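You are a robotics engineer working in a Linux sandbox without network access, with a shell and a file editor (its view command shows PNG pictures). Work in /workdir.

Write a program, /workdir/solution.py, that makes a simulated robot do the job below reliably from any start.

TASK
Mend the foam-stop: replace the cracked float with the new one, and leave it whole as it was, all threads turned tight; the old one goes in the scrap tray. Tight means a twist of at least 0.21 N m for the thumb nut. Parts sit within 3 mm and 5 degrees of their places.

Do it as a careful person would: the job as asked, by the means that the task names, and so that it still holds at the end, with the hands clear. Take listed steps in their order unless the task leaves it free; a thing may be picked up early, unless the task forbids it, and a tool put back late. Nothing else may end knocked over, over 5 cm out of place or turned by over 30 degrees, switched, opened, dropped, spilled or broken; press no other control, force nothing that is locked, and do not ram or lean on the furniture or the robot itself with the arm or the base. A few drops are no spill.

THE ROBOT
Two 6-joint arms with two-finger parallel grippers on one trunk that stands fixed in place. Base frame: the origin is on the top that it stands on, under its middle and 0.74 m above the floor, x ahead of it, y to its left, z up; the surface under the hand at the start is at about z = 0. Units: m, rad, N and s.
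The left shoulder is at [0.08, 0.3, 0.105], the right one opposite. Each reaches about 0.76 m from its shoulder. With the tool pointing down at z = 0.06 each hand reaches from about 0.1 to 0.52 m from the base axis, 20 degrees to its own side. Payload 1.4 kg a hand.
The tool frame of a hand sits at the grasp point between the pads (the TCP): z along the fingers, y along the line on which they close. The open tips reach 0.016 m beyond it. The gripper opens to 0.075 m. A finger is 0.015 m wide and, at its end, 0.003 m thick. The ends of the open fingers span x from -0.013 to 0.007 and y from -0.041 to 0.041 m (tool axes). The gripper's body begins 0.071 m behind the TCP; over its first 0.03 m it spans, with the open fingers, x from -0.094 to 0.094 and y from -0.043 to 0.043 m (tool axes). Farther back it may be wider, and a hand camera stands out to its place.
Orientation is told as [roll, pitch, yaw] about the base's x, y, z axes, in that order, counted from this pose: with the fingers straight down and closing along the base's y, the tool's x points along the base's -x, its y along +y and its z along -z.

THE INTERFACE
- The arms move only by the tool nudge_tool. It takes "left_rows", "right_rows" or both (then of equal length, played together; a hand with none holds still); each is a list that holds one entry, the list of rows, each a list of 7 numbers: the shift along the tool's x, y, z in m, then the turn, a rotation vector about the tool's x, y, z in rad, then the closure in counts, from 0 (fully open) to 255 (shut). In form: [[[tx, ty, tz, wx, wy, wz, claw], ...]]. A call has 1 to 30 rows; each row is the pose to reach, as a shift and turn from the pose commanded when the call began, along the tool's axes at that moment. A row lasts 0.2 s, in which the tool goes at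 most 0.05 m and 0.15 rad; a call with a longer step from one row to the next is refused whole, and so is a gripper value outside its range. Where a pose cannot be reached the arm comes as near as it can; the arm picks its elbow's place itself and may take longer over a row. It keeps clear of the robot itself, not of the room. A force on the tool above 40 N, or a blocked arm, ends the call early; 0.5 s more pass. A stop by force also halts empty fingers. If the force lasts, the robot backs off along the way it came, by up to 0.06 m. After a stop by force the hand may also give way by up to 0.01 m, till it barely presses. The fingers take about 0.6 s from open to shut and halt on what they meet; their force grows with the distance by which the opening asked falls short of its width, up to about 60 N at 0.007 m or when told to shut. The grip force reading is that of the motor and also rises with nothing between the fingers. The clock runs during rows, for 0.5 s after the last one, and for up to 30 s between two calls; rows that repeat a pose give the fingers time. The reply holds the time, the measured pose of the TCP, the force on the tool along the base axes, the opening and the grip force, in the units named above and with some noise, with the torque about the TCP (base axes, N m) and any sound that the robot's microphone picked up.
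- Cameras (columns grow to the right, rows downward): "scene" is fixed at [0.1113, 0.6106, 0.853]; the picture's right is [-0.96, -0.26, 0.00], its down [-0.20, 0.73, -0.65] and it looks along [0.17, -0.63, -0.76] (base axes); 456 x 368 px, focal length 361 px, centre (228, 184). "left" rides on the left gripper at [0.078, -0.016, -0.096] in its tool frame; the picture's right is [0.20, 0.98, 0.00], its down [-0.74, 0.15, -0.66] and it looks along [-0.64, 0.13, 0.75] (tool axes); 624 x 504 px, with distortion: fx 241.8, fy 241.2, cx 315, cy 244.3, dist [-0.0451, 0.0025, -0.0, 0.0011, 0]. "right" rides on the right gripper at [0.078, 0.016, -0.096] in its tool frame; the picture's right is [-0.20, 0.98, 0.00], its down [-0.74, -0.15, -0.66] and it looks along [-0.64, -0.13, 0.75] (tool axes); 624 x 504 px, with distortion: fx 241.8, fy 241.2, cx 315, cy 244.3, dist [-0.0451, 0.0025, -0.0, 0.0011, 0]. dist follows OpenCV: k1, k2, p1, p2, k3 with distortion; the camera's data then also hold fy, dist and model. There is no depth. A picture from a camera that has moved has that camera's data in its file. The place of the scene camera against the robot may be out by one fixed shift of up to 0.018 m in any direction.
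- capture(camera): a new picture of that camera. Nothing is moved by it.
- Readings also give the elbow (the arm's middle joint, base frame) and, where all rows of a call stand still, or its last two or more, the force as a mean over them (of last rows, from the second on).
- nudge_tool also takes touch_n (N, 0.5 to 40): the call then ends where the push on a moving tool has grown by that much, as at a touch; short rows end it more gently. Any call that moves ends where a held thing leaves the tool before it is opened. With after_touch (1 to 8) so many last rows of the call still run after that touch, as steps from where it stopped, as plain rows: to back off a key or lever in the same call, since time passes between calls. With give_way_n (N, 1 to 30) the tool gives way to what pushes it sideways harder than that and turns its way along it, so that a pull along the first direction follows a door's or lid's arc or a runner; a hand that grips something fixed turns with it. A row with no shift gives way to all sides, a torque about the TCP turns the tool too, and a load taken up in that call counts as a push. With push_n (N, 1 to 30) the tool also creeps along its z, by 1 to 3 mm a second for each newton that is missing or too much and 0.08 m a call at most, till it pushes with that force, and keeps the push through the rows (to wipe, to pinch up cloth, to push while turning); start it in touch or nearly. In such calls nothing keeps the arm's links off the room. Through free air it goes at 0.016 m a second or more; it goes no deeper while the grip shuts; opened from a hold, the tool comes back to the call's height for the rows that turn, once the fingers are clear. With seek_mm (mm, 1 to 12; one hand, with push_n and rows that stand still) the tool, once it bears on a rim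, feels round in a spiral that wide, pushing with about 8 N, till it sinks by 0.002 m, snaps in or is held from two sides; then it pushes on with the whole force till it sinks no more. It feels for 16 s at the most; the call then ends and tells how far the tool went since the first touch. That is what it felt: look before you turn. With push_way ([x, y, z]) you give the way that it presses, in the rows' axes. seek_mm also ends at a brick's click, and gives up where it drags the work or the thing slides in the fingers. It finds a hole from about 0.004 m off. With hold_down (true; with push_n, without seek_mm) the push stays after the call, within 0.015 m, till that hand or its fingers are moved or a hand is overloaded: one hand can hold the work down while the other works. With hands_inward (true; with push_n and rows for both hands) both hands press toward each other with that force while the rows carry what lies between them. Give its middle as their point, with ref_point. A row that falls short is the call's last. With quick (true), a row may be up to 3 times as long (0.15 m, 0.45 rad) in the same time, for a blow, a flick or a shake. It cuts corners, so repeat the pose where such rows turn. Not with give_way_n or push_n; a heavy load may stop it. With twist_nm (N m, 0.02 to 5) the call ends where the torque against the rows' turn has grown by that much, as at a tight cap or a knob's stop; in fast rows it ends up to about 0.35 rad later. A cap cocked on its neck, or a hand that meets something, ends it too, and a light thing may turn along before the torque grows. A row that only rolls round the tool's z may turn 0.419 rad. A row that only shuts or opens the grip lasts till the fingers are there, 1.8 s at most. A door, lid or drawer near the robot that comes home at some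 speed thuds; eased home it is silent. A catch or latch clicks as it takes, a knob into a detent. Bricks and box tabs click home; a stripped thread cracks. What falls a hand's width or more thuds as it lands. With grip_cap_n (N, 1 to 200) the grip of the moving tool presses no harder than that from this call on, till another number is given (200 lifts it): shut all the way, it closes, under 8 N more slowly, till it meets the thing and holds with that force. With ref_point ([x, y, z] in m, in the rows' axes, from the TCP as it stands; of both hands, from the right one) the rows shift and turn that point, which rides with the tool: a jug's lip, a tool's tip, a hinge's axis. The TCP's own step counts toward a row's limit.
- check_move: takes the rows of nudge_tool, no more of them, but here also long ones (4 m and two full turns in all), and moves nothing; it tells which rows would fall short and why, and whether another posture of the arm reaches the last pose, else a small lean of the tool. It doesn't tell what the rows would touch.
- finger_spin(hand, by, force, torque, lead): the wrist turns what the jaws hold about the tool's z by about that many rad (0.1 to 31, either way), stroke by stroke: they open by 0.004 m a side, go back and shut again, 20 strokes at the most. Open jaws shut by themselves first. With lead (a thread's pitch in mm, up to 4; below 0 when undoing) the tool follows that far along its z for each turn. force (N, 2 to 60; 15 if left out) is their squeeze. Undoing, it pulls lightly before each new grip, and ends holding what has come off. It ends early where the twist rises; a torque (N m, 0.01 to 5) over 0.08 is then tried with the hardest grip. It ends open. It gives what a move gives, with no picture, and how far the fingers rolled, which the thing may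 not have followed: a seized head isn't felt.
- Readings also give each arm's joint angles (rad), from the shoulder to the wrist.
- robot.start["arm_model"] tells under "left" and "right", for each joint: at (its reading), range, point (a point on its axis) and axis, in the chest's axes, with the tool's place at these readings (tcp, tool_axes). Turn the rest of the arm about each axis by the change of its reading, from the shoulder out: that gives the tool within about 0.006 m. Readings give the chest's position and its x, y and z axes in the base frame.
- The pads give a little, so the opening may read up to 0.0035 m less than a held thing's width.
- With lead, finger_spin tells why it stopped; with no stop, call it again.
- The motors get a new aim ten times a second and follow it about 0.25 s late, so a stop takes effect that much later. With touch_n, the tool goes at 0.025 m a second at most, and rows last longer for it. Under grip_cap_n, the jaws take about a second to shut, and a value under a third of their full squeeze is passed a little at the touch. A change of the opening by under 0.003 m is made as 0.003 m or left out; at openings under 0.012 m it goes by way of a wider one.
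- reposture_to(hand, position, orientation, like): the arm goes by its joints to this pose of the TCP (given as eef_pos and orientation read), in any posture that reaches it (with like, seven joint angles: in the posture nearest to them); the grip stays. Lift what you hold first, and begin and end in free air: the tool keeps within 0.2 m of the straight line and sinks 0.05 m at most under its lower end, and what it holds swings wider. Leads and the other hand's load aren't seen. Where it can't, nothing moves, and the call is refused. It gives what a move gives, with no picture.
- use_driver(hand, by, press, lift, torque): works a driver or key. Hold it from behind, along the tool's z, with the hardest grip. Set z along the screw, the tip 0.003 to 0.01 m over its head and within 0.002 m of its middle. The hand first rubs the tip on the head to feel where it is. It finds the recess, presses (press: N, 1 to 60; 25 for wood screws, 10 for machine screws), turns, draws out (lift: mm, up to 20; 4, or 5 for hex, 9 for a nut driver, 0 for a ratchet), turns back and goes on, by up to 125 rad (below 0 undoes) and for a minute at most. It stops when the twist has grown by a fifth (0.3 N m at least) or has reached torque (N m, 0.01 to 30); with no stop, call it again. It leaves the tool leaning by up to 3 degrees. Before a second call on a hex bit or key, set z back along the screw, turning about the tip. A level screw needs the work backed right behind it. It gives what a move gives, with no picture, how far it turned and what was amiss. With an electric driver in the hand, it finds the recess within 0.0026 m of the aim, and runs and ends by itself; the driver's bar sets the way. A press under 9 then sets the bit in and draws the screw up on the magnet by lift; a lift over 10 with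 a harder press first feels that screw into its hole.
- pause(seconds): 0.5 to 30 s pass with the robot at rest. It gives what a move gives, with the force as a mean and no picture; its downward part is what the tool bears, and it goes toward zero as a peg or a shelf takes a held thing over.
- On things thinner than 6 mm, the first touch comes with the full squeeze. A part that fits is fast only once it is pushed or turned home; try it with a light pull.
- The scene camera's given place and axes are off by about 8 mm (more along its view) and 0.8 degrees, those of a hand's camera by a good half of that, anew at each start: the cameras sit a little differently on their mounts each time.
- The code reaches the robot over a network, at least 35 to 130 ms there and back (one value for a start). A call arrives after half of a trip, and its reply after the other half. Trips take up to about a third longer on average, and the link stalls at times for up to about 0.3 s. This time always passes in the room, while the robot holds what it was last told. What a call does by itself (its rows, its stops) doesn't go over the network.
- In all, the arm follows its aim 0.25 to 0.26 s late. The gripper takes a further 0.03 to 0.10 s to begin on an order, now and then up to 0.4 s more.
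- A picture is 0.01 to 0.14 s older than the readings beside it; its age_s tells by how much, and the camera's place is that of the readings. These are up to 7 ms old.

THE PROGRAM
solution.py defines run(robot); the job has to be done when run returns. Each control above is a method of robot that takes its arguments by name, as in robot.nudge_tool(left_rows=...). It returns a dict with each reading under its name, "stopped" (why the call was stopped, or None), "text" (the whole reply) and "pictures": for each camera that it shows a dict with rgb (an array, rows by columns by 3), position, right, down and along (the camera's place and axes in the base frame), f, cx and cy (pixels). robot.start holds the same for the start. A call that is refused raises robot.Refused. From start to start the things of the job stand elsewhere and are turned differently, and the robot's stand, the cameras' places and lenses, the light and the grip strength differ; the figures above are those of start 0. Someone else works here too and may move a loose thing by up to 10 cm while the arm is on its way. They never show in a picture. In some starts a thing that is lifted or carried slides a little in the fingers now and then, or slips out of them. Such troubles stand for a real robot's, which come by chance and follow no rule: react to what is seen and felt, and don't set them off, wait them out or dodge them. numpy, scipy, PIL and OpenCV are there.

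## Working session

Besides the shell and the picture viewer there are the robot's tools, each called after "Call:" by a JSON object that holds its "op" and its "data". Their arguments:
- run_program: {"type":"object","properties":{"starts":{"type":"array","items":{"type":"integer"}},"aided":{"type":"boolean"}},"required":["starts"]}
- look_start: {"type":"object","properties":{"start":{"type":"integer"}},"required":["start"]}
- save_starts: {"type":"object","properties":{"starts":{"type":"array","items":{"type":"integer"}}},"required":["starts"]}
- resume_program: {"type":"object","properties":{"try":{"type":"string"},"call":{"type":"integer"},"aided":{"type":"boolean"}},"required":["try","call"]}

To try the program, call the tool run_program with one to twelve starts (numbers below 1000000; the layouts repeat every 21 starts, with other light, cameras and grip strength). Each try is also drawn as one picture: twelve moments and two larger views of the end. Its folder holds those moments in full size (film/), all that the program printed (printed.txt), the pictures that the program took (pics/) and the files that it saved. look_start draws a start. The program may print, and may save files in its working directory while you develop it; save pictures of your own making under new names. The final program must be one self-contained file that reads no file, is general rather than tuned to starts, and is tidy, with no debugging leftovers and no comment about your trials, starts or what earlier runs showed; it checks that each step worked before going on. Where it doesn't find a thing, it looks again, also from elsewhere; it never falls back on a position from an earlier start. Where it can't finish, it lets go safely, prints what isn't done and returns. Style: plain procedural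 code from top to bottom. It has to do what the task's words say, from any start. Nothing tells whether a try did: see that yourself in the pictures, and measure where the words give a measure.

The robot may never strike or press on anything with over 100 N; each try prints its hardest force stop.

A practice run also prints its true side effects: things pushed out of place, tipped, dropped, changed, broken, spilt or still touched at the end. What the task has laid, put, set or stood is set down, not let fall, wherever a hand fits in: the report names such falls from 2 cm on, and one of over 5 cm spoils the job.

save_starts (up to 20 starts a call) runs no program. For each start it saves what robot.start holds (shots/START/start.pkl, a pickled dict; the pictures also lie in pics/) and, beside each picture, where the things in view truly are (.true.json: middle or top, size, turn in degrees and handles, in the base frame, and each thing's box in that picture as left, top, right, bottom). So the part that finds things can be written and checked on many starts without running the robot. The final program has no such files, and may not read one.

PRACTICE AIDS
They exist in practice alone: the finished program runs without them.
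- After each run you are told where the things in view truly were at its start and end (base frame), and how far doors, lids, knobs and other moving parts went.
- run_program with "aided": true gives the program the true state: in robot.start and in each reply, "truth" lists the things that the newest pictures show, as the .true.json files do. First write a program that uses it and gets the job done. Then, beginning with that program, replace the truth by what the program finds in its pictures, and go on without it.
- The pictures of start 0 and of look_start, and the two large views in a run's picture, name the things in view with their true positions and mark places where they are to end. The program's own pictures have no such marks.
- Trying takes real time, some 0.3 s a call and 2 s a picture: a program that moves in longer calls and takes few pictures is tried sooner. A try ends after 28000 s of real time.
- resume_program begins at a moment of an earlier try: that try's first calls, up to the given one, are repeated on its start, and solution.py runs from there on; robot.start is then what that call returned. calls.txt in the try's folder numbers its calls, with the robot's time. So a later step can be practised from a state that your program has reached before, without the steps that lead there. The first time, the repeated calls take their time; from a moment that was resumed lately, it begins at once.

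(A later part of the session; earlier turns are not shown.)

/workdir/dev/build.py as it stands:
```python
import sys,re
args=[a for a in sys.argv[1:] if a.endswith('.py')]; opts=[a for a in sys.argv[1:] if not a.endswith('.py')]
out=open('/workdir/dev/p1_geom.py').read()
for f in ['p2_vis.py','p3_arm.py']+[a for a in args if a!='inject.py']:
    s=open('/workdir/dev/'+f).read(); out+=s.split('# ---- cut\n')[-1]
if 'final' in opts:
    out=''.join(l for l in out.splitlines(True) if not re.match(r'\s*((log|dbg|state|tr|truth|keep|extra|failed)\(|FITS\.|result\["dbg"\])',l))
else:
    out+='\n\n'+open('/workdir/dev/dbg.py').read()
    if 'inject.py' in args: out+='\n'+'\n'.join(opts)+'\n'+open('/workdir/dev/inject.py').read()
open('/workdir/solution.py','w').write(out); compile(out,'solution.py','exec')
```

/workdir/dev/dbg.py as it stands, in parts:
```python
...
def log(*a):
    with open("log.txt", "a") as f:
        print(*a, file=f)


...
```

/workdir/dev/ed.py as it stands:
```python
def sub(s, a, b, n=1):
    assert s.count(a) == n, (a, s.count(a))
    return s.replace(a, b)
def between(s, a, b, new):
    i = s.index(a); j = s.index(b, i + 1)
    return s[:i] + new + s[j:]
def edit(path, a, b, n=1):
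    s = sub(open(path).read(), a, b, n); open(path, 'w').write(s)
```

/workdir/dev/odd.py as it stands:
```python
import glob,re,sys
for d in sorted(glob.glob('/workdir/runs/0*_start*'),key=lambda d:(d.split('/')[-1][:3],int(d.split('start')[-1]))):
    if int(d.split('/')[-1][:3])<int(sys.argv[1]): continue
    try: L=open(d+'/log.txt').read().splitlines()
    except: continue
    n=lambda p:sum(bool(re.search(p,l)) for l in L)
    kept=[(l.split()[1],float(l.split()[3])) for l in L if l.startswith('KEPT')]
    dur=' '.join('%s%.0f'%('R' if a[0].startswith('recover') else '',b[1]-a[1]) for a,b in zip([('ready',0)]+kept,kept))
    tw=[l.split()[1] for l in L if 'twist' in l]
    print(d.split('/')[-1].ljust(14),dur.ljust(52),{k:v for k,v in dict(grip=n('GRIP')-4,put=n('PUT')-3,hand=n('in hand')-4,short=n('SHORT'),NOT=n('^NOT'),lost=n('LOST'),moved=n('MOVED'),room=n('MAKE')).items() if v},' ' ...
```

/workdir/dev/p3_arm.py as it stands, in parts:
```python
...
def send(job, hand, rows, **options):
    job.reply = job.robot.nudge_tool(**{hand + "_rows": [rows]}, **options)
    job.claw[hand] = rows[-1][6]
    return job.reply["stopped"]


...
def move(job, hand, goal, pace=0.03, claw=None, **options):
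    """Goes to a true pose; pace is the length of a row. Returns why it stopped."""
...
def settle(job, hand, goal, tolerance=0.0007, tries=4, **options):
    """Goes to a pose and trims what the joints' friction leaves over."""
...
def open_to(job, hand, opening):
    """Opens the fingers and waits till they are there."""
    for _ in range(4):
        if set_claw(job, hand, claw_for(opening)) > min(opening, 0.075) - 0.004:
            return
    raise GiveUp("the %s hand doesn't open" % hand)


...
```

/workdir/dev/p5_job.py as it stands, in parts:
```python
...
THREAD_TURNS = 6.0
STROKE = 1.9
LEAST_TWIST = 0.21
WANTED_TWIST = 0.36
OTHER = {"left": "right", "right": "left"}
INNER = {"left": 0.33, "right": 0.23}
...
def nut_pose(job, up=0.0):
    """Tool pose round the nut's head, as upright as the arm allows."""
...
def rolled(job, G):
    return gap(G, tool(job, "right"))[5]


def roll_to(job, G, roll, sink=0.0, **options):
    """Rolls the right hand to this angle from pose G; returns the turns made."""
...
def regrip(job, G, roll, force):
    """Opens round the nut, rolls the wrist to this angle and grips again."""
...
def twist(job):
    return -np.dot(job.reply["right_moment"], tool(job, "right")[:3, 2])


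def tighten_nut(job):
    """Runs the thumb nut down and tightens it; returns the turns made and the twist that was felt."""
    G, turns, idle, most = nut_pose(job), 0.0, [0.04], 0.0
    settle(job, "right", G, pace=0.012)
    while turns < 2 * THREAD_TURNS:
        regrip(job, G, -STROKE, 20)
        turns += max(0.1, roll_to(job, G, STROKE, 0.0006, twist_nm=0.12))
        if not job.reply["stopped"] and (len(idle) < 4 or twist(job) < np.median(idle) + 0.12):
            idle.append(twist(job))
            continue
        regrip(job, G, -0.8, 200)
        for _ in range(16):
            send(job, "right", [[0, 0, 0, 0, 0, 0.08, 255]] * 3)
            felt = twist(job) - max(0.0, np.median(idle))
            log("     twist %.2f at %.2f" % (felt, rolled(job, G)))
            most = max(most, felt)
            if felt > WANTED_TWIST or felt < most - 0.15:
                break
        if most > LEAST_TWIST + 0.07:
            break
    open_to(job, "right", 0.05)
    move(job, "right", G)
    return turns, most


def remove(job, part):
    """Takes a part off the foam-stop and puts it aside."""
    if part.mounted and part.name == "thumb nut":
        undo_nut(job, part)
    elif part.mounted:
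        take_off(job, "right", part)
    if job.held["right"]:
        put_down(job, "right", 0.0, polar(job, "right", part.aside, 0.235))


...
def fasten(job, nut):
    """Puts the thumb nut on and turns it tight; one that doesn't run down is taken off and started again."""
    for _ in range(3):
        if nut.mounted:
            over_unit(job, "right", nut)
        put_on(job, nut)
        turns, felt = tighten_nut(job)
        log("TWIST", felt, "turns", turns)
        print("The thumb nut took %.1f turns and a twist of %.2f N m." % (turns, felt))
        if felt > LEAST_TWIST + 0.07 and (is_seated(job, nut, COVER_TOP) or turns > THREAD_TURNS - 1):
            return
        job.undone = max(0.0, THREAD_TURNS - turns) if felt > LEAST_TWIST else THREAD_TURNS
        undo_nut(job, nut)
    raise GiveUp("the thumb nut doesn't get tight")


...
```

```bash
cd /workdir/runs/059_start143; awk '{printf "%s:%.1f(%s) ", $1, $2-p, $2; p=$2}' calls.txt | tr ' ' '\n' | tail -62 | tr '\n' ' '; echo; tail -42 log.txt | cut -c1-260; grep -c . log.txt; grep -o "stopped in row.*" log.txt | sed 's/row [0-9]*//' | sort | uniq -c
```

```text
309:1.4(557.4) 310:1.3(558.7) 311:1.4(560.1) 312:1.4(561.5) 313:1.3(562.8) 314:1.7(564.5) 315:1.4(565.9) 316:1.3(567.2) 317:1.4(568.6) 318:1.4(570.0) 319:1.3(571.3) 320:1.2(572.5) 321:1.9(574.4) 322:1.0(575.4) 323:1.1(576.5) 324:2.0(578.5) 325:2.7(581.2) 326:1.2(582.4) 327:2.7(585.1) 328:1.0(586.1) 329:2.0(588.1) 330:3.1(591.2) 331:1.2(592.4) 332:2.9(595.3) 333:1.4(596.7) 334:1.0(597.7) 335:2.8(600.5) 336:3.8(604.3) 337:1.2(605.5) 338:2.7(608.2) 339:1.1(609.3) 340:1.7(611.0) 341:3.7(614.7) 342:1.1(615.8) 343:2.8(618.6) 344:2.9(621.5) 345:2.7(624.2) 346:1.2(625.4) 347:2.8(628.2) 348:1.6(629.8) 349:1.9(631.7) 350:1.5(633.2) 351:1.3(634.5) 352:0.9(635.4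) 353:1.0(636.4) 354:0.9(637.3) 355:1.2(638.5) 356:1.3(639.8) 357:1.4(641.2) 358:1.3(642.5) 359:1.4(643.9) 360:1.4(645.3) 361:1.3(646.6) 362:1.4(648.0) 363:1.4(649.4) 364:1.3(650.7) 365:1.2(651.9) 366:1.1(653.0) 367:1.9(654.9) 368:0.2(655.1) 369:1.4(656.5) 370:4.1(660.6) 
     twist -0.05 at -0.58
     twist -0.10 at -0.50
     twist -0.03 at -0.42
     twist -0.04 at -0.33
     twist 0.02 at -0.25
     twist -0.08 at -0.18
     twist -0.07 at -0.10
     twist -0.02 at -0.01
     twist -0.03 at 0.07
     twist -0.05 at 0.15
     twist -0.01 at 0.22
     twist -0.01 at 0.30
     twist -0.01 at 0.38
     twist -0.02 at 0.47
t=574 roll 0.47..-1.88 right [ 244.41 -148.33  169.16] tilt 0.1 y_z -0.1 open 0.0437 grip 0.1 F [0.5, 0.7, 1.0] M [0.03, 0.02, -0.02] None
t=581 roll -1.89..1.89 right [ 245.07 -152.49  164.6 ] tilt 0.5 y_z -0.0 open 0.0309 grip 16.4 F [-1.1, 1.8, 1.2] M [-0.01, -0.2, 0.04] None
t=585 roll 1.90..-1.89 right [ 247.81 -149.22  166.94] tilt 0.5 y_z -0.4 open 0.0438 grip 0.1 F [-0.1, 1.2, 0.5] M [0.01, 0.01, -0.04] None
t=591 roll -1.89..1.88 right [ 244.59 -152.21  164.57] tilt 0.2 y_z -0.1 open 0.0306 grip 15.8 F [-0.1, 0.7, -0.2] M [0.1, -0.25, 0.06] None
t=595 roll 1.88..-1.88 right [ 244.45 -152.3   165.91] tilt 0.4 y_z 0.4 open 0.0435 grip 0.1 F [1.2, 0.4, 1.1] M [-0.02, 0.06, -0.02] None
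t=604 roll -1.88..1.89 right [ 245.  -152.1  165.1] tilt 0.4 y_z 0.1 open 0.0307 grip 15.6 F [0.5, 1.2, 0.9] M [-0.12, 0.12, 0.02] None
t=608 roll 1.89..-1.89 right [ 246.2  -148.92  167.93] tilt 0.7 y_z -0.7 open 0.0437 grip 0.1 F [0.6, 0.0, 0.6] M [0.03, 0.01, 0.02] None
t=615 roll -1.90..1.89 right [ 244.57 -151.4   164.45] tilt 0.3 y_z -0.3 open 0.0312 grip 16.1 F [1.7, 4.6, 1.5] M [-0.06, 0.08, 0.03] None
t=619 roll 1.89..-1.89 right [ 246.33 -151.25  166.96] tilt 0.1 y_z -0.1 open 0.0442 grip 0.1 F [0.8, 1.2, 1.4] M [0.02, -0.02, -0.02] None
t=624 roll -1.89..1.88 right [ 244.47 -150.79  163.75] tilt 0.2 y_z -0.1 open 0.0314 grip 16.4 F [-1.5, -0.1, 2.6] M [0.15, -0.12, 0.07] None
t=628 roll 1.88..-1.88 right [ 246.15 -152.15  165.62] tilt 0.4 y_z 0.3 open 0.0443 grip 0.0 F [-0.5, -0.1, -0.4] M [0.02, -0.01, 0.0] None
t=633 roll -1.89..-1.09 right [ 244.58 -149.99  166.47] tilt 0.6 y_z -0.5 open 0.031 grip 15.8 F [0.0, 0.7, 1.3] M [0.0, -0.1, -0.01] stopped in row 3 (right hand): the torque grew by the amount asked; the commanded pose is now the measured one
t=635 roll -1.09..-0.82 right [ 242.72 -151.4   165.72] tilt 0.4 y_z -0.2 open 0.044 grip 0.1 F [-2.3, -1.8, -1.6] M [0.01, -0.05, -0.01] None
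     twist 0.10 at -0.77
     twist 0.08 at -0.69
     twist 0.05 at -0.61
     twist 0.07 at -0.54
     twist 0.12 at -0.46
     twist 0.13 at -0.39
     twist 0.22 at -0.31
     twist 0.32 at -0.24
     twist 0.14 at -0.15
TWIST 0.31573672485069143 turns 5.8207857939493834
  fit 64 unit [(0.82, 225)]
  fit 65 seated thumb nut [(0.57, 29)]
     seated thumb nut [ 0.06 -0.21 -0.24]
     TRUE thumb nut [0.245, -0.152, 0.158] yaw -118.0 tilt 0
     uneven False
282
      7 stopped in  (right hand): the force on the tool changed by as much as was asked; the commanded pose now lies on the row's line, as far along as the tool got
      2 stopped in  (right hand): the torque grew by the amount asked; the commanded pose is now the measured one
```

```bash
cd /workdir/runs; grep -H "^TWIST" 0[3-6]*/log.txt | awk '{printf "%.2f\n", $2}' | sort -n | uniq -c | tr '\n' ';'; echo; for f in $(grep -H "^TWIST" 0[3-6]*/log.txt | awk '$2<0.36 {split($1,a,":"); print a[1]}'); do echo $f $(grep -B9 "^TWIST" $f | grep twist | awk '{print $2"@"$4}'); done; echo; for f in 057*/log.txt 059*/log.txt; do echo $f $(grep -B12 "^TWIST" $f | grep twist | awk '{print $2}'); done
```

```text
      1 0.32;      2 0.34;      1 0.35;      7 0.36;     30 0.37;     20 0.38;     15 0.39;     15 0.40;     10 0.41;      7 0.42;      7 0.43;      5 0.44;      5 0.45;      4 0.46;      1 0.47;      1 0.48;      3 0.49;      2 0.50;      2 0.51;      1 0.52;
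047_start51/log.txt 0.03@-0.53 0.09@-0.45 0.09@-0.37 0.11@-0.30 0.15@-0.22 0.23@-0.15 0.26@-0.07 0.34@-0.00 0.17@0.10
050_start73/log.txt 0.10@-0.36 0.11@-0.28 0.22@-0.21 0.21@-0.14 0.29@-0.06 0.32@0.01 0.34@0.08 0.31@0.17 0.15@0.27
055_start109/log.txt 0.10@-0.60 0.08@-0.52 0.14@-0.45 0.19@-0.38 0.25@-0.31 0.25@-0.23 0.35@-0.16 0.34@-0.08 0.17@0.02
059_start143/log.txt 0.10@-0.77 0.08@-0.69 0.05@-0.61 0.07@-0.54 0.12@-0.46 0.13@-0.39 0.22@-0.31 0.32@-0.24 0.14@-0.15

057_start131/log.txt 0.03 -0.02 0.09 0.13 0.12 0.10 0.15 0.20 0.24 0.35 0.41
057_start132/log.txt -0.04 0.04 0.07 0.08 0.11 0.15 0.25 0.26 0.37
057_start133/log.txt 0.01 0.05 0.08 0.06 0.08 0.13 0.16 0.20 0.37
057_start134/log.txt -0.02 0.15 0.08 0.05 0.05 0.11 0.18 0.27 0.30 0.34 0.27 0.37
057_start135/log.txt -0.00 0.01 0.02 0.07 0.10 0.11 0.20 0.33 0.30 0.39
057_start136/log.txt 0.02 0.09 0.04 0.02 0.12 0.17 0.23 0.36
057_start137/log.txt
057_start138/log.txt 0.03 0.00 -0.01 0.01 0.10 0.09 0.14 0.12 0.21 0.25 0.33 0.39
057_start139/log.txt 0.02 0.03 0.09 0.05 0.14 0.18 0.23 0.31 0.37
057_start140/log.txt 0.22 0.19 0.25 0.37
057_start141/log.txt 0.05 0.10 0.09 0.17 0.17 0.24 0.33 0.39
057_start142/log.txt 0.06 0.08 0.11 0.17 0.21 0.36 0.36 0.39
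059_start143/log.txt 0.10 0.08 0.05 0.07 0.12 0.13 0.22 0.32 0.14
059_start144/log.txt 0.07 0.21 0.24 0.30 0.28 0.32 0.46
059_start145/log.txt
059_start146/log.txt 0.00 0.05 0.07 0.13 0.08 0.10 0.19 0.27 0.32 0.39
059_start147/log.txt 0.03 0.05 0.02 0.04 0.09 0.08 0.15 0.19 0.32 0.25 0.36 0.41
059_start148/log.txt 0.01 0.09 0.11 0.08 0.15 0.20 0.27 0.33 0.38
059_start149/log.txt -0.03 0.05 0.06 0.06 0.14 0.25 0.24 0.30 0.39
059_start150/log.txt 0.02 0.15 0.13 0.17 0.18 0.22 0.30 0.37
059_start151/log.txt 0.03 0.08 0.02 0.08 0.10 0.23 0.14 0.20 0.29 0.35 0.44
059_start152/log.txt 0.03 0.08 0.14 0.21 0.17 0.27 0.31 0.38
059_start153/log.txt 0.04 0.04 0.06 0.14 0.21 0.19 0.24 0.29 0.32 0.31 0.24 0.40
059_start154/log.txt 0.04 0.08 0.12 0.16 0.21 0.24 0.19 0.31 0.45
```

```bash
cd /workdir/dev; python3 - <<'EOF'
from ed import edit
s=open('p5_job.py').read()
a=s.index('def tighten_nut(job):'); b=s.index('def remove(job, part):')
s=s[:a]+'''def turn_home(job, G, idle):
    """Turns the nut on in small steps with the hardest grip, till it is tight or the twist falls off;
    returns the most twist that was felt beyond the idle one."""
    regrip(job, G, -0.8, 200)
    felt = [0.0]
    while len(felt) <= 16 and max(felt) - 0.15 < felt[-1] < WANTED_TWIST:
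        send(job, "right", [[0, 0, 0, 0, 0, 0.08, 255]] * 3)
        felt.append(twist(job) - idle)
        log("     twist %.2f at %.2f" % (felt[-1], rolled(job, G)))
    return max(felt)


def tighten_nut(job):
    """Runs the thumb nut down and tightens it; returns the turns made and the twist that was felt.
    A twist that is enough but less than the wanted one has to be felt twice."""
    G, turns, idle, peaks = nut_pose(job), 0.0, [0.04], [0.0, 0.0]
    settle(job, "right", G, pace=0.012)
    while turns < 2 * THREAD_TURNS and len(peaks) < 12 and peaks[-1] < WANTED_TWIST and peaks[-2] < SURE_TWIST:
        regrip(job, G, -STROKE, 20)
        turns += max(0.1, roll_to(job, G, STROKE, 0.0006, twist_nm=0.12))
        if job.reply["stopped"] or (len(idle) >= 4 and twist(job) > np.median(idle) + 0.12):
            peaks = sorted(peaks + [turn_home(job, G, max(0.0, np.median(idle)))])
        else:
            idle.append(twist(job))
    open_to(job, "right", 0.05)
    move(job, "right", G)
    return turns, peaks[-1]


'''+s[b:]
open('p5_job.py','w').write(s)
edit('p5_job.py','LEAST_TWIST = 0.21\n','LEAST_TWIST = 0.21\nSURE_TWIST = 0.28\n')
edit('p5_job.py','if felt > LEAST_TWIST + 0.07 and','if felt > SURE_TWIST and')
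EOF
python3 build.py p4_parts.py p5_job.py final; python3 lint.py; python3 build.py p4_parts.py p5_job.py
```

```text
(no output)
```

Call:
{"op": "run_program", "data": {"starts": [109,73,155,156,157,158,159,160,161,162,163,164], "aided": true}}

```text
start 109: the program ran to its end; ended at 492 s after 302 calls; force stops 0; side effects: none; picture: runs/061_start109/film.png
truly, at the start (base frame, m): new float middle [0.3, -0.364, 0.02], turned 73.0 degrees; clear chamber middle [0.295, -0.152, 0.087], turned -90.0 degrees; chamber cover middle [0.295, -0.152, 0.136], turned -90.0 degrees; thumb nut middle [0.295, -0.152, 0.158], turned -90.0 degrees; cracked float middle [0.295, -0.152, 0.07], turned -90.0 degrees; scrap tray top [0.354, 0.353, 0.004], turned -92.0 degrees; scrap tray middle [0.354, 0.353, 0.015], turned -92.0 degrees; leaflet middle [0.489, -0.011, 0.133], turned -84.0 degrees; cup of pale blue paint middle [0.155, 0.128, 0.045], turned -78.0 degrees
truly, at the end (base frame, m): new float middle [0.295, -0.151, 0.07], turned 120.0 degrees; clear chamber middle [0.296, -0.151, 0.087], turned -89.0 degrees; chamber cover middle [0.295, -0.151, 0.136], turned -85.0 degrees; thumb nut middle [0.295, -0.152, 0.158], turned -68.0 degrees; cracked float middle [0.356, 0.355, 0.024], turned -17.0 degrees; scrap tray top [0.354, 0.353, 0.004], turned -92.0 degrees; scrap tray middle [0.354, 0.353, 0.015], turned -92.0 degrees; cup of pale blue paint middle [0.155, 0.128, 0.045], turned -78.0 degrees; leaflet middle [0.489, -0.011, 0.133], turned -84.0 degrees
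The thumb nut took 6.0 turns and a twist of 0.39 N m.
The new float is in, the thumb nut is tight and the old float is in the scrap tray.

start 73: the program ran to its end; ended at 486 s after 301 calls; force stops 0; side effects: none; picture: runs/061_start73/film.png
truly, at the start (base frame, m): new float middle [0.307, -0.311, 0.02], turned 169.0 degrees; clear chamber middle [0.245, -0.152, 0.087], turned -90.0 degrees; chamber cover middle [0.245, -0.152, 0.136], turned -90.0 degrees; thumb nut middle [0.245, -0.152, 0.158], turned -90.0 degrees; cracked float middle [0.245, -0.152, 0.07], turned -90.0 degrees; scrap tray top [0.36, 0.306, 0.004], turned -54.0 degrees; scrap tray middle [0.36, 0.306, 0.015], turned -54.0 degrees; leaflet middle [0.53, -0.052, 0.133], turned -94.0 degrees; cup of pale blue paint middle [0.105, 0.128, 0.045], turned -78.0 degrees
truly, at the end (base frame, m): new float middle [0.245, -0.152, 0.07], turned -150.0 degrees; clear chamber middle [0.246, -0.152, 0.087], turned -93.0 degrees; chamber cover middle [0.246, -0.152, 0.136], turned -98.0 degrees; thumb nut middle [0.245, -0.152, 0.158], turned -85.0 degrees; cracked float middle [0.359, 0.308, 0.024], turned -21.0 degrees; scrap tray top [0.36, 0.306, 0.004], turned -54.0 degrees; scrap tray middle [0.36, 0.306, 0.015], turned -54.0 degrees; cup of pale blue paint middle [0.105, 0.128, 0.045], turned -78.0 degrees; leaflet middle [0.53, -0.052, 0.133], turned -94.0 degrees
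The thumb nut took 6.1 turns and a twist of 0.37 N m.
The new float is in, the thumb nut is tight and the old float is in the scrap tray.

start 155: the program ran to its end; ended at 490 s after 304 calls; force stops 0; side effects: none; picture: runs/061_start155/film.png
truly, at the start (base frame, m): new float middle [0.234, -0.341, 0.02], turned -135.0 degrees; clear chamber middle [0.295, -0.152, 0.087], turned -90.0 degrees; chamber cover middle [0.295, -0.152, 0.136], turned -90.0 degrees; thumb nut middle [0.295, -0.152, 0.158], turned -90.0 degrees; cracked float middle [0.295, -0.152, 0.07], turned -90.0 degrees; scrap tray top [0.417, 0.241, 0.004], turned -61.0 degrees; scrap tray middle [0.417, 0.241, 0.015], turned -61.0 degrees; leaflet middle [0.498, -0.121, 0.133], turned -75.0 degrees; cup of pale blue paint middle [0.155, 0.128, 0.045], turned -78.0 degrees
truly, at the end (base frame, m): new float middle [0.295, -0.152, 0.07], turned -59.0 degrees; clear chamber middle [0.296, -0.151, 0.087], turned -90.0 degrees; chamber cover middle [0.295, -0.151, 0.136], turned -88.0 degrees; thumb nut middle [0.295, -0.152, 0.158], turned -78.0 degrees; cracked float middle [0.417, 0.245, 0.024], turned -35.0 degrees; scrap tray top [0.417, 0.241, 0.004], turned -61.0 degrees; scrap tray middle [0.417, 0.241, 0.015], turned -61.0 degrees; cup of pale blue paint middle [0.155, 0.128, 0.045], turned -78.0 degrees; leaflet middle [0.498, -0.121, 0.133], turned -75.0 degrees
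The thumb nut took 6.1 turns and a twist of 0.40 N m.
The new float is in, the thumb nut is tight and the old float is in the scrap tray.

start 156: the program ran to its end; ended at 527 s after 336 calls; force stops 0; side effects: none; picture: runs/061_start156/film.png
truly, at the start (base frame, m): new float middle [0.219, -0.28, 0.02], turned -73.0 degrees; clear chamber middle [0.295, -0.152, 0.087], turned -90.0 degrees; chamber cover middle [0.295, -0.152, 0.136], turned -90.0 degrees; thumb nut middle [0.295, -0.152, 0.158], turned -90.0 degrees; cracked float middle [0.295, -0.152, 0.07], turned -90.0 degrees; scrap tray top [0.338, 0.245, 0.004], turned -70.0 degrees; scrap tray middle [0.338, 0.245, 0.015], turned -70.0 degrees; cup of pale blue paint middle [0.155, 0.128, 0.045], turned -78.0 degrees; leaflet middle [0.564, -0.004, 0.133], turned -90.0 degrees
truly, at the end (base frame, m): new float middle [0.295, -0.153, 0.07], turned -18.0 degrees; clear chamber middle [0.295, -0.152, 0.087], turned -89.0 degrees; chamber cover middle [0.295, -0.152, 0.136], turned -93.0 degrees; thumb nut middle [0.295, -0.152, 0.158], turned -84.0 degrees; cracked float middle [0.337, 0.246, 0.024], turned -38.0 degrees; scrap tray top [0.338, 0.245, 0.004], turned -70.0 degrees; scrap tray middle [0.338, 0.245, 0.015], turned -70.0 degrees; cup of pale blue paint middle [0.155, 0.128, 0.045], turned -78.0 degrees; leaflet middle [0.564, -0.004, 0.133], turned -90.0 degrees
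The cover has left the fingers.
The cover has left the fingers.
The thumb nut took 6.1 turns and a twist of 0.43 N m.
The new float is in, the thumb nut is tight and the old float is in the scrap tray.

start 157: the program ran to its end; ended at 619 s after 374 calls; force stops 0; side effects: none; picture: runs/061_start157/film.png
truly, at the start (base frame, m): new float middle [0.307, -0.311, 0.02], turned 169.0 degrees; clear chamber middle [0.245, -0.152, 0.087], turned -90.0 degrees; chamber cover middle [0.245, -0.152, 0.136], turned -90.0 degrees; thumb nut middle [0.245, -0.152, 0.158], turned -90.0 degrees; cracked float middle [0.245, -0.152, 0.07], turned -90.0 degrees; scrap tray top [0.36, 0.306, 0.004], turned -54.0 degrees; scrap tray middle [0.36, 0.306, 0.015], turned -54.0 degrees; leaflet middle [0.53, -0.052, 0.133], turned -94.0 degrees; cup of pale blue paint middle [0.105, 0.128, 0.045], turned -78.0 degrees
truly, at the end (base frame, m): new float middle [0.245, -0.152, 0.07], turned -154.0 degrees; clear chamber middle [0.246, -0.152, 0.087], turned -90.0 degrees; chamber cover middle [0.245, -0.152, 0.136], turned -90.0 degrees; thumb nut middle [0.245, -0.152, 0.158], turned -7.0 degrees; cracked float middle [0.363, 0.309, 0.024], turned -20.0 degrees; scrap tray top [0.36, 0.306, 0.004], turned -54.0 degrees; scrap tray middle [0.36, 0.306, 0.015], turned -54.0 degrees; cup of pale blue paint middle [0.105, 0.128, 0.045], turned -78.0 degrees; leaflet middle [0.53, -0.052, 0.133], turned -94.0 degrees
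The thumb nut has left the fingers.
The thumb nut has left the fingers.
The thumb nut took 6.1 turns and a twist of 0.39 N m.
The new float is in, the thumb nut is tight and the old float is in the scrap tray.

start 158: the program ran to its end; ended at 526 s after 310 calls; force stops 0; side effects: none; picture: runs/061_start158/film.png
truly, at the start (base frame, m): new float middle [0.259, -0.266, 0.02], turned 111.0 degrees; clear chamber middle [0.295, -0.152, 0.087], turned -90.0 degrees; chamber cover middle [0.295, -0.152, 0.136], turned -90.0 degrees; thumb nut middle [0.295, -0.152, 0.158], turned -90.0 degrees; cracked float middle [0.295, -0.152, 0.07], turned -90.0 degrees; scrap tray top [0.385, 0.231, 0.004], turned -109.0 degrees; scrap tray middle [0.385, 0.231, 0.015], turned -109.0 degrees; cup of pale blue paint middle [0.155, 0.128, 0.045], turned -78.0 degrees; leaflet middle [0.614, -0.012, 0.133], turned -92.0 degrees
truly, at the end (base frame, m): new float middle [0.295, -0.153, 0.07], turned 147.0 degrees; clear chamber middle [0.295, -0.153, 0.087], turned -90.0 degrees; chamber cover middle [0.295, -0.153, 0.136], turned -87.0 degrees; thumb nut middle [0.295, -0.152, 0.158], turned -68.0 degrees; cracked float middle [0.389, 0.232, 0.024], turned -39.0 degrees; scrap tray top [0.385, 0.231, 0.004], turned -109.0 degrees; scrap tray middle [0.385, 0.231, 0.015], turned -109.0 degrees; cup of pale blue paint middle [0.155, 0.128, 0.045], turned -78.0 degrees
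The thumb nut took 6.2 turns and a twist of 0.38 N m.
The new float is in, the thumb nut is tight and the old float is in the scrap tray.

start 159: the program ran to its end; ended at 513 s after 305 calls; force stops 0; side effects: none; picture: runs/061_start159/film.png
truly, at the start (base frame, m): new float middle [0.183, -0.192, 0.02], turned 146.0 degrees; clear chamber middle [0.295, -0.152, 0.087], turned -90.0 degrees; chamber cover middle [0.295, -0.152, 0.136], turned -90.0 degrees; thumb nut middle [0.295, -0.152, 0.158], turned -90.0 degrees; cracked float middle [0.295, -0.152, 0.07], turned -90.0 degrees; scrap tray top [0.366, 0.28, 0.004], turned -82.0 degrees; scrap tray middle [0.366, 0.28, 0.015], turned -82.0 degrees; leaflet middle [0.54, -0.194, 0.133], turned -94.0 degrees; cup of pale blue paint middle [0.155, 0.128, 0.045], turned -78.0 degrees
truly, at the end (base frame, m): new float middle [0.295, -0.152, 0.07], turned 166.0 degrees; clear chamber middle [0.295, -0.153, 0.087], turned -90.0 degrees; chamber cover middle [0.296, -0.152, 0.136], turned -88.0 degrees; thumb nut middle [0.295, -0.152, 0.158], turned -78.0 degrees; cracked float middle [0.37, 0.279, 0.024], turned -31.0 degrees; scrap tray top [0.366, 0.28, 0.004], turned -82.0 degrees; scrap tray middle [0.366, 0.28, 0.015], turned -82.0 degrees; cup of pale blue paint middle [0.155, 0.128, 0.045], turned -78.0 degrees; leaflet middle [0.54, -0.194, 0.133], turned -94.0 degrees
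The thumb nut took 6.1 turns and a twist of 0.38 N m.
The new float is in, the thumb nut is tight and the old float is in the scrap tray.

start 160: the program ran to its end; ended at 482 s after 292 calls; force stops 0; side effects: none; picture: runs/061_start160/film.png
truly, at the start (base frame, m): new float middle [0.19, -0.186, 0.02], turned 128.0 degrees; clear chamber middle [0.295, -0.152, 0.087], turned -90.0 degrees; chamber cover middle [0.295, -0.152, 0.136], turned -90.0 degrees; thumb nut middle [0.295, -0.152, 0.158], turned -90.0 degrees; cracked float middle [0.295, -0.152, 0.07], turned -90.0 degrees; scrap tray top [0.353, 0.297, 0.004], turned -88.0 degrees; scrap tray middle [0.353, 0.297, 0.015], turned -88.0 degrees; leaflet middle [0.486, -0.24, 0.133], turned -101.0 degrees; cup of pale blue paint middle [0.155, 0.128, 0.045], turned -78.0 degrees
truly, at the end (base frame, m): new float middle [0.294, -0.152, 0.07], turned 148.0 degrees; clear chamber middle [0.296, -0.152, 0.087], turned -89.0 degrees; chamber cover middle [0.295, -0.151, 0.136], turned -79.0 degrees; thumb nut middle [0.295, -0.152, 0.158], turned -75.0 degrees; cracked float middle [0.356, 0.298, 0.024], turned -28.0 degrees; scrap tray top [0.353, 0.297, 0.004], turned -88.0 degrees; scrap tray middle [0.353, 0.297, 0.015], turned -88.0 degrees; cup of pale blue paint middle [0.155, 0.128, 0.045], turned -78.0 degrees; leaflet middle [0.486, -0.24, 0.133], turned -101.0 degrees
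The thumb nut took 6.0 turns and a twist of 0.43 N m.
The new float is in, the thumb nut is tight and the old float is in the scrap tray.

start 161: the program ran to its end; ended at 505 s after 306 calls; force stops 0; side effects: none; picture: runs/061_start161/film.png
truly, at the start (base frame, m): new float middle [0.35, -0.215, 0.02], turned -96.0 degrees; clear chamber middle [0.295, -0.102, 0.087], turned -90.0 degrees; chamber cover middle [0.295, -0.102, 0.136], turned -90.0 degrees; thumb nut middle [0.295, -0.102, 0.158], turned -90.0 degrees; scrap tray top [0.36, 0.342, 0.004], turned -60.0 degrees; scrap tray middle [0.36, 0.342, 0.015], turned -60.0 degrees; cup of pale blue paint middle [0.155, 0.178, 0.045], turned -78.0 degrees; leaflet middle [0.612, -0.028, 0.133], turned -90.0 degrees
truly, at the end (base frame, m): clear chamber middle [0.296, -0.102, 0.087], turned -89.0 degrees; chamber cover middle [0.295, -0.102, 0.136], turned -91.0 degrees; thumb nut middle [0.295, -0.102, 0.158], turned -160.0 degrees; cracked float middle [0.369, 0.344, 0.024], turned -21.0 degrees; scrap tray top [0.36, 0.342, 0.004], turned -60.0 degrees; scrap tray middle [0.36, 0.342, 0.015], turned -60.0 degrees; cup of pale blue paint middle [0.155, 0.178, 0.045], turned -78.0 degrees
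The thumb nut took 6.2 turns and a twist of 0.37 N m.
The new float is in, the thumb nut is tight and the old float is in the scrap tray.

start 162: the program ran to its end; ended at 487 s after 306 calls; force stops 0; side effects: none; picture: runs/061_start162/film.png
truly, at the start (base frame, m): new float middle [0.331, -0.439, 0.02], turned 148.0 degrees; clear chamber middle [0.295, -0.152, 0.087], turned -90.0 degrees; chamber cover middle [0.295, -0.152, 0.136], turned -90.0 degrees; thumb nut middle [0.295, -0.152, 0.158], turned -90.0 degrees; cracked float middle [0.295, -0.152, 0.07], turned -90.0 degrees; scrap tray top [0.461, 0.326, 0.004], turned -86.0 degrees; scrap tray middle [0.461, 0.326, 0.015], turned -86.0 degrees; leaflet middle [0.544, -0.193, 0.133], turned -77.0 degrees; cup of pale blue paint middle [0.155, 0.128, 0.045], turned -78.0 degrees
truly, at the end (base frame, m): new float middle [0.295, -0.153, 0.07], turned -151.0 degrees; clear chamber middle [0.295, -0.152, 0.087], turned -61.0 degrees; chamber cover middle [0.296, -0.152, 0.136], turned -18.0 degrees; thumb nut middle [0.295, -0.152, 0.158], turned -63.0 degrees; cracked float middle [0.465, 0.326, 0.024], turned -22.0 degrees; scrap tray top [0.461, 0.326, 0.004], turned -86.0 degrees; scrap tray middle [0.461, 0.326, 0.015], turned -86.0 degrees; cup of pale blue paint middle [0.155, 0.128, 0.045], turned -78.0 degrees; leaflet middle [0.544, -0.193, 0.133], turned -77.0 degrees
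The thumb nut took 6.0 turns and a twist of 0.52 N m.
The new float is in, the thumb nut is tight and the old float is in the scrap tray.

start 163: the program ran to its end; ended at 521 s after 310 calls; force stops 0; side effects: none; picture: runs/061_start163/film.png
truly, at the start (base frame, m): new float middle [0.189, -0.253, 0.02], turned -115.0 degrees; clear chamber middle [0.245, -0.152, 0.087], turned -90.0 degrees; chamber cover middle [0.245, -0.152, 0.136], turned -90.0 degrees; thumb nut middle [0.245, -0.152, 0.158], turned -90.0 degrees; cracked float middle [0.245, -0.152, 0.07], turned -90.0 degrees; scrap tray top [0.423, 0.302, 0.004], turned -96.0 degrees; scrap tray middle [0.423, 0.302, 0.015], turned -96.0 degrees; leaflet middle [0.426, -0.248, 0.133], turned -93.0 degrees; cup of pale blue paint middle [0.105, 0.128, 0.045], turned -78.0 degrees
truly, at the end (base frame, m): new float middle [0.245, -0.153, 0.07], turned -66.0 degrees; clear chamber middle [0.245, -0.152, 0.087], turned -30.0 degrees; chamber cover middle [0.245, -0.152, 0.136], turned 58.0 degrees; thumb nut middle [0.245, -0.152, 0.158], turned -79.0 degrees; cracked float middle [0.425, 0.303, 0.024], turned -21.0 degrees; scrap tray top [0.423, 0.302, 0.004], turned -96.0 degrees; scrap tray middle [0.423, 0.302, 0.015], turned -96.0 degrees; leaflet middle [0.426, -0.248, 0.133], turned -93.0 degrees; cup of pale blue paint middle [0.105, 0.128, 0.045], turned -78.0 degrees
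The thumb nut took 6.0 turns and a twist of 0.43 N m.
The new float is in, the thumb nut is tight and the old float is in the scrap tray.

start 164: the program ran to its end; ended at 519 s after 316 calls; force stops 0; side effects: none; picture: runs/061_start164/film.png
truly, at the start (base frame, m): new float middle [0.15, -0.16, 0.02], turned 55.0 degrees; clear chamber middle [0.245, -0.152, 0.087], turned -90.0 degrees; chamber cover middle [0.245, -0.152, 0.136], turned -90.0 degrees; thumb nut middle [0.245, -0.152, 0.158], turned -90.0 degrees; cracked float middle [0.245, -0.152, 0.07], turned -90.0 degrees; scrap tray top [0.394, 0.315, 0.004], turned -52.0 degrees; scrap tray middle [0.394, 0.315, 0.015], turned -52.0 degrees; leaflet middle [0.448, -0.109, 0.133], turned -89.0 degrees; cup of pale blue paint middle [0.105, 0.128, 0.045], turned -78.0 degrees
truly, at the end (base frame, m): new float middle [0.244, -0.153, 0.07], turned 66.0 degrees; clear chamber middle [0.244, -0.152, 0.087], turned -67.0 degrees; chamber cover middle [0.244, -0.152, 0.136], turned 82.0 degrees; thumb nut middle [0.245, -0.152, 0.158], turned -81.0 degrees; cracked float middle [0.393, 0.318, 0.024], turned -12.0 degrees; scrap tray top [0.394, 0.315, 0.004], turned -52.0 degrees; scrap tray middle [0.394, 0.315, 0.015], turned -52.0 degrees; cup of pale blue paint middle [0.105, 0.128, 0.045], turned -78.0 degrees; leaflet middle [0.448, -0.109, 0.133], turned -89.0 degrees
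The thumb nut took 5.9 turns and a twist of 0.57 N m.
The new float is in, the thumb nut is tight and the old float is in the scrap tray.
```

```bash
cd /workdir/dev; for s in 162 163 164; do echo == $s; sed -n '/KEPT refit_cover/,$p' ../runs/061_start$s/log.txt | grep -E "TRUE|twist|stopped|STOP|TWIST" | cut -c1-150 | awk '/twist/{printf "%s@%s ", $2,$4; next} {print}'; done; grep -h "STOP" ../runs/061*/log.txt | cut -c1-300; python3 odd.py 061
```

```text
== 162
     TRUE chamber cover [0.293, -0.347, 0.012] yaw -135.0 tilt 0
     TRUE chamber cover [0.293, -0.152, 0.2] yaw -90.0 tilt 1
     TRUE chamber cover [0.295, -0.152, 0.137] yaw -91.0 tilt 0
     TRUE thumb nut [0.183, -0.473, 0.01] yaw -130.0 tilt 0
     TRUE thumb nut [0.156, -0.405, 0.01] yaw -131.0 tilt 0
     TRUE thumb nut [0.156, -0.405, 0.01] yaw -131.0 tilt 0
     TRUE thumb nut [0.294, -0.153, 0.202] yaw -18.0 tilt 4
t=462 roll -1.90..1.85 right [ 295.08 -151.14  165.4 ] tilt 1.4 y_z 1.4 open 0.0311 grip 15.5 F [0.0, -0.9, -0.4] M [0.05, 0.13, -0.03] stopped in row
0.08@-0.75 0.02@-0.68 0.07@-0.60 0.11@-0.53 0.12@-0.45 0.17@-0.38 0.30@-0.31 0.25@-0.23 0.34@-0.16 0.52@-0.09 TWIST 0.5217589735032555 turns 6.021477257268488
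     TRUE thumb nut [0.295, -0.152, 0.158] yaw -63.0 tilt 0
== 163
     TRUE chamber cover [0.297, -0.536, 0.012] yaw -174.0 tilt 0
     TRUE chamber cover [0.246, -0.15, 0.201] yaw -91.0 tilt 1
     TRUE chamber cover [0.245, -0.152, 0.137] yaw -91.0 tilt 0
     TRUE thumb nut [0.193, -0.499, 0.01] yaw -133.0 tilt 0
     TRUE thumb nut [0.245, -0.151, 0.199] yaw -37.0 tilt 1
t=496 roll -1.90..1.84 right [ 247.34 -149.98  165.5 ] tilt 0.2 y_z -0.2 open 0.0312 grip 16.2 F [-0.1, -0.1, -0.3] M [0.09, -0.05, -0.04] stopped in 
-0.01@-0.75 0.05@-0.67 0.07@-0.60 0.09@-0.52 0.11@-0.44 0.18@-0.37 0.23@-0.29 0.25@-0.22 0.31@-0.15 0.43@-0.07 TWIST 0.42962999518107475 turns 6.0136650680521315
     TRUE thumb nut [0.245, -0.152, 0.158] yaw -79.0 tilt 0
== 164
     TRUE chamber cover [0.266, -0.418, 0.012] yaw -158.0 tilt 0
     TRUE chamber cover [0.245, -0.151, 0.199] yaw -90.0 tilt 2
     TRUE chamber cover [0.245, -0.152, 0.137] yaw -90.0 tilt 0
     TRUE thumb nut [0.192, -0.496, 0.01] yaw -136.0 tilt 0
     TRUE thumb nut [0.244, -0.152, 0.197] yaw -36.0 tilt 4
t=370 feel 172.7 right [ 245.19 -150.31  177.93] tilt 9.1 y_z -0.3 open 0.0302 grip 24.4 F [-0.8, -0.3, -1.2] M [0.1, -0.13, 0.0] stopped in row 2 (ri
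t=460 roll -1.89..1.63 right [ 245.33 -151.93  163.98] tilt 0.5 y_z 0.1 open 0.0306 grip 16.2 F [0.7, 0.3, -0.6] M [-0.11, 0.16, -0.05] stopped in row
0.03@-0.74 0.02@-0.66 0.01@-0.58 0.02@-0.50 0.02@-0.42 0.04@-0.34 -0.03@-0.26 -0.01@-0.18 0.03@-0.10 0.01@-0.02 0.03@0.07 0.03@0.14 0.01@0.22 0.00@0.31 -0.02@0.38 -0.02@0.46 t=493 roll -1.89..1.12 right [ 245.71 -151.92  164.37] tilt 0.2 y_z 0.2 open 0.0306 grip 16.3 F [-0.9, -0.4, 0.6] M [-0.02, -0.12, 0.05] stopped in ro
0.08@-0.76 0.10@-0.69 0.07@-0.61 0.12@-0.54 0.19@-0.46 0.21@-0.39 0.26@-0.31 0.31@-0.24 0.32@-0.17 0.57@-0.10 TWIST 0.568874091107099 turns 5.860231208226921
     TRUE thumb nut [0.245, -0.152, 0.158] yaw -81.0 tilt 0
061_start73    42 115 25 28 39 31 30 28                             {} 0.02 0.07 0.09 0.11 0.15 0.23 0.31 0.31 0.37
061_start109   43 116 26 27 39 32 26 29                             {} 0.06 0.10 0.05 0.13 0.12 0.12 0.20 0.26 0.29 0.39
061_start155   42 113 24 26 38 32 26 26                             {} -0.05 0.03 0.14 0.14 0.15 0.15 0.15 0.28 0.32 0.21 0.33 0.40
061_start156   42 115 26 26 37 33 26 14 R8 14 R8 24                 {'grip': 2, 'lost': 2} 0.04 0.11 0.02 0.14 0.20 0.20 0.19 0.28 0.34 0.43
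061_start157   42 122 25 27 39 32 28 28 20 R15 81 R10               {'grip': 4, 'put': 2, 'lost': 2} 0.06 0.10 0.06 0.05 0.12 0.13 0.21 0.29 0.39
061_start158   45 136 25 28 38 33 28 29                             {} 0.06 0.08 0.14 0.19 0.24 0.23 0.31 0.32 0.26 0.38
061_start159   39 127 26 27 40 35 28 28                             {} -0.04 0.00 0.02 0.07 0.11 0.13 0.15 0.17 0.20 0.32 0.19 0.38
061_start160   38 121 25 26 38 34 28 27                             {} 0.07 0.09 0.06 0.11 0.09 0.14 0.21 0.27 0.43
061_start161   43 120 26 28 40 32 27 30                             {} 0.04 0.12 0.08 0.16 0.19 0.22 0.27 0.37
061_start162   40 115 23 26 40 33 28 26                             {'grip': 2} 0.08 0.02 0.07 0.11 0.12 0.17 0.30 0.25 0.34 0.52
061_start163   43 114 34 38 41 34 34 32                             {'put': 1, 'short': 1} -0.01 0.05 0.07 0.09 0.11 0.18 0.23 0.25 0.31 0.43
061_start164   44 118 25 27 39 35 26 28                             {} 0.03 0.02 0.01 0.02 0.02 0.04 -0.03 -0.01 0.03 0.01 0.03 0.03 0.01 0.00 -0.02 -0.02 0.08 0.10 0.07 0.12 0.19 0.21 0.26 0.31 0.32 0.57
```

```bash
cd /workdir/dev; mkdir -p old/v061; cp p?_*.py old/v061/; python3 - <<'EOF'
from ed import edit
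edit('p5_job.py','G, turns, idle, peaks = nut_pose(job), 0.0','G, turns, idle, peaks = nut_pose(job, 0.002), 0.0')
EOF
python3 build.py p4_parts.py p5_job.py
```

```text
(no output)
```

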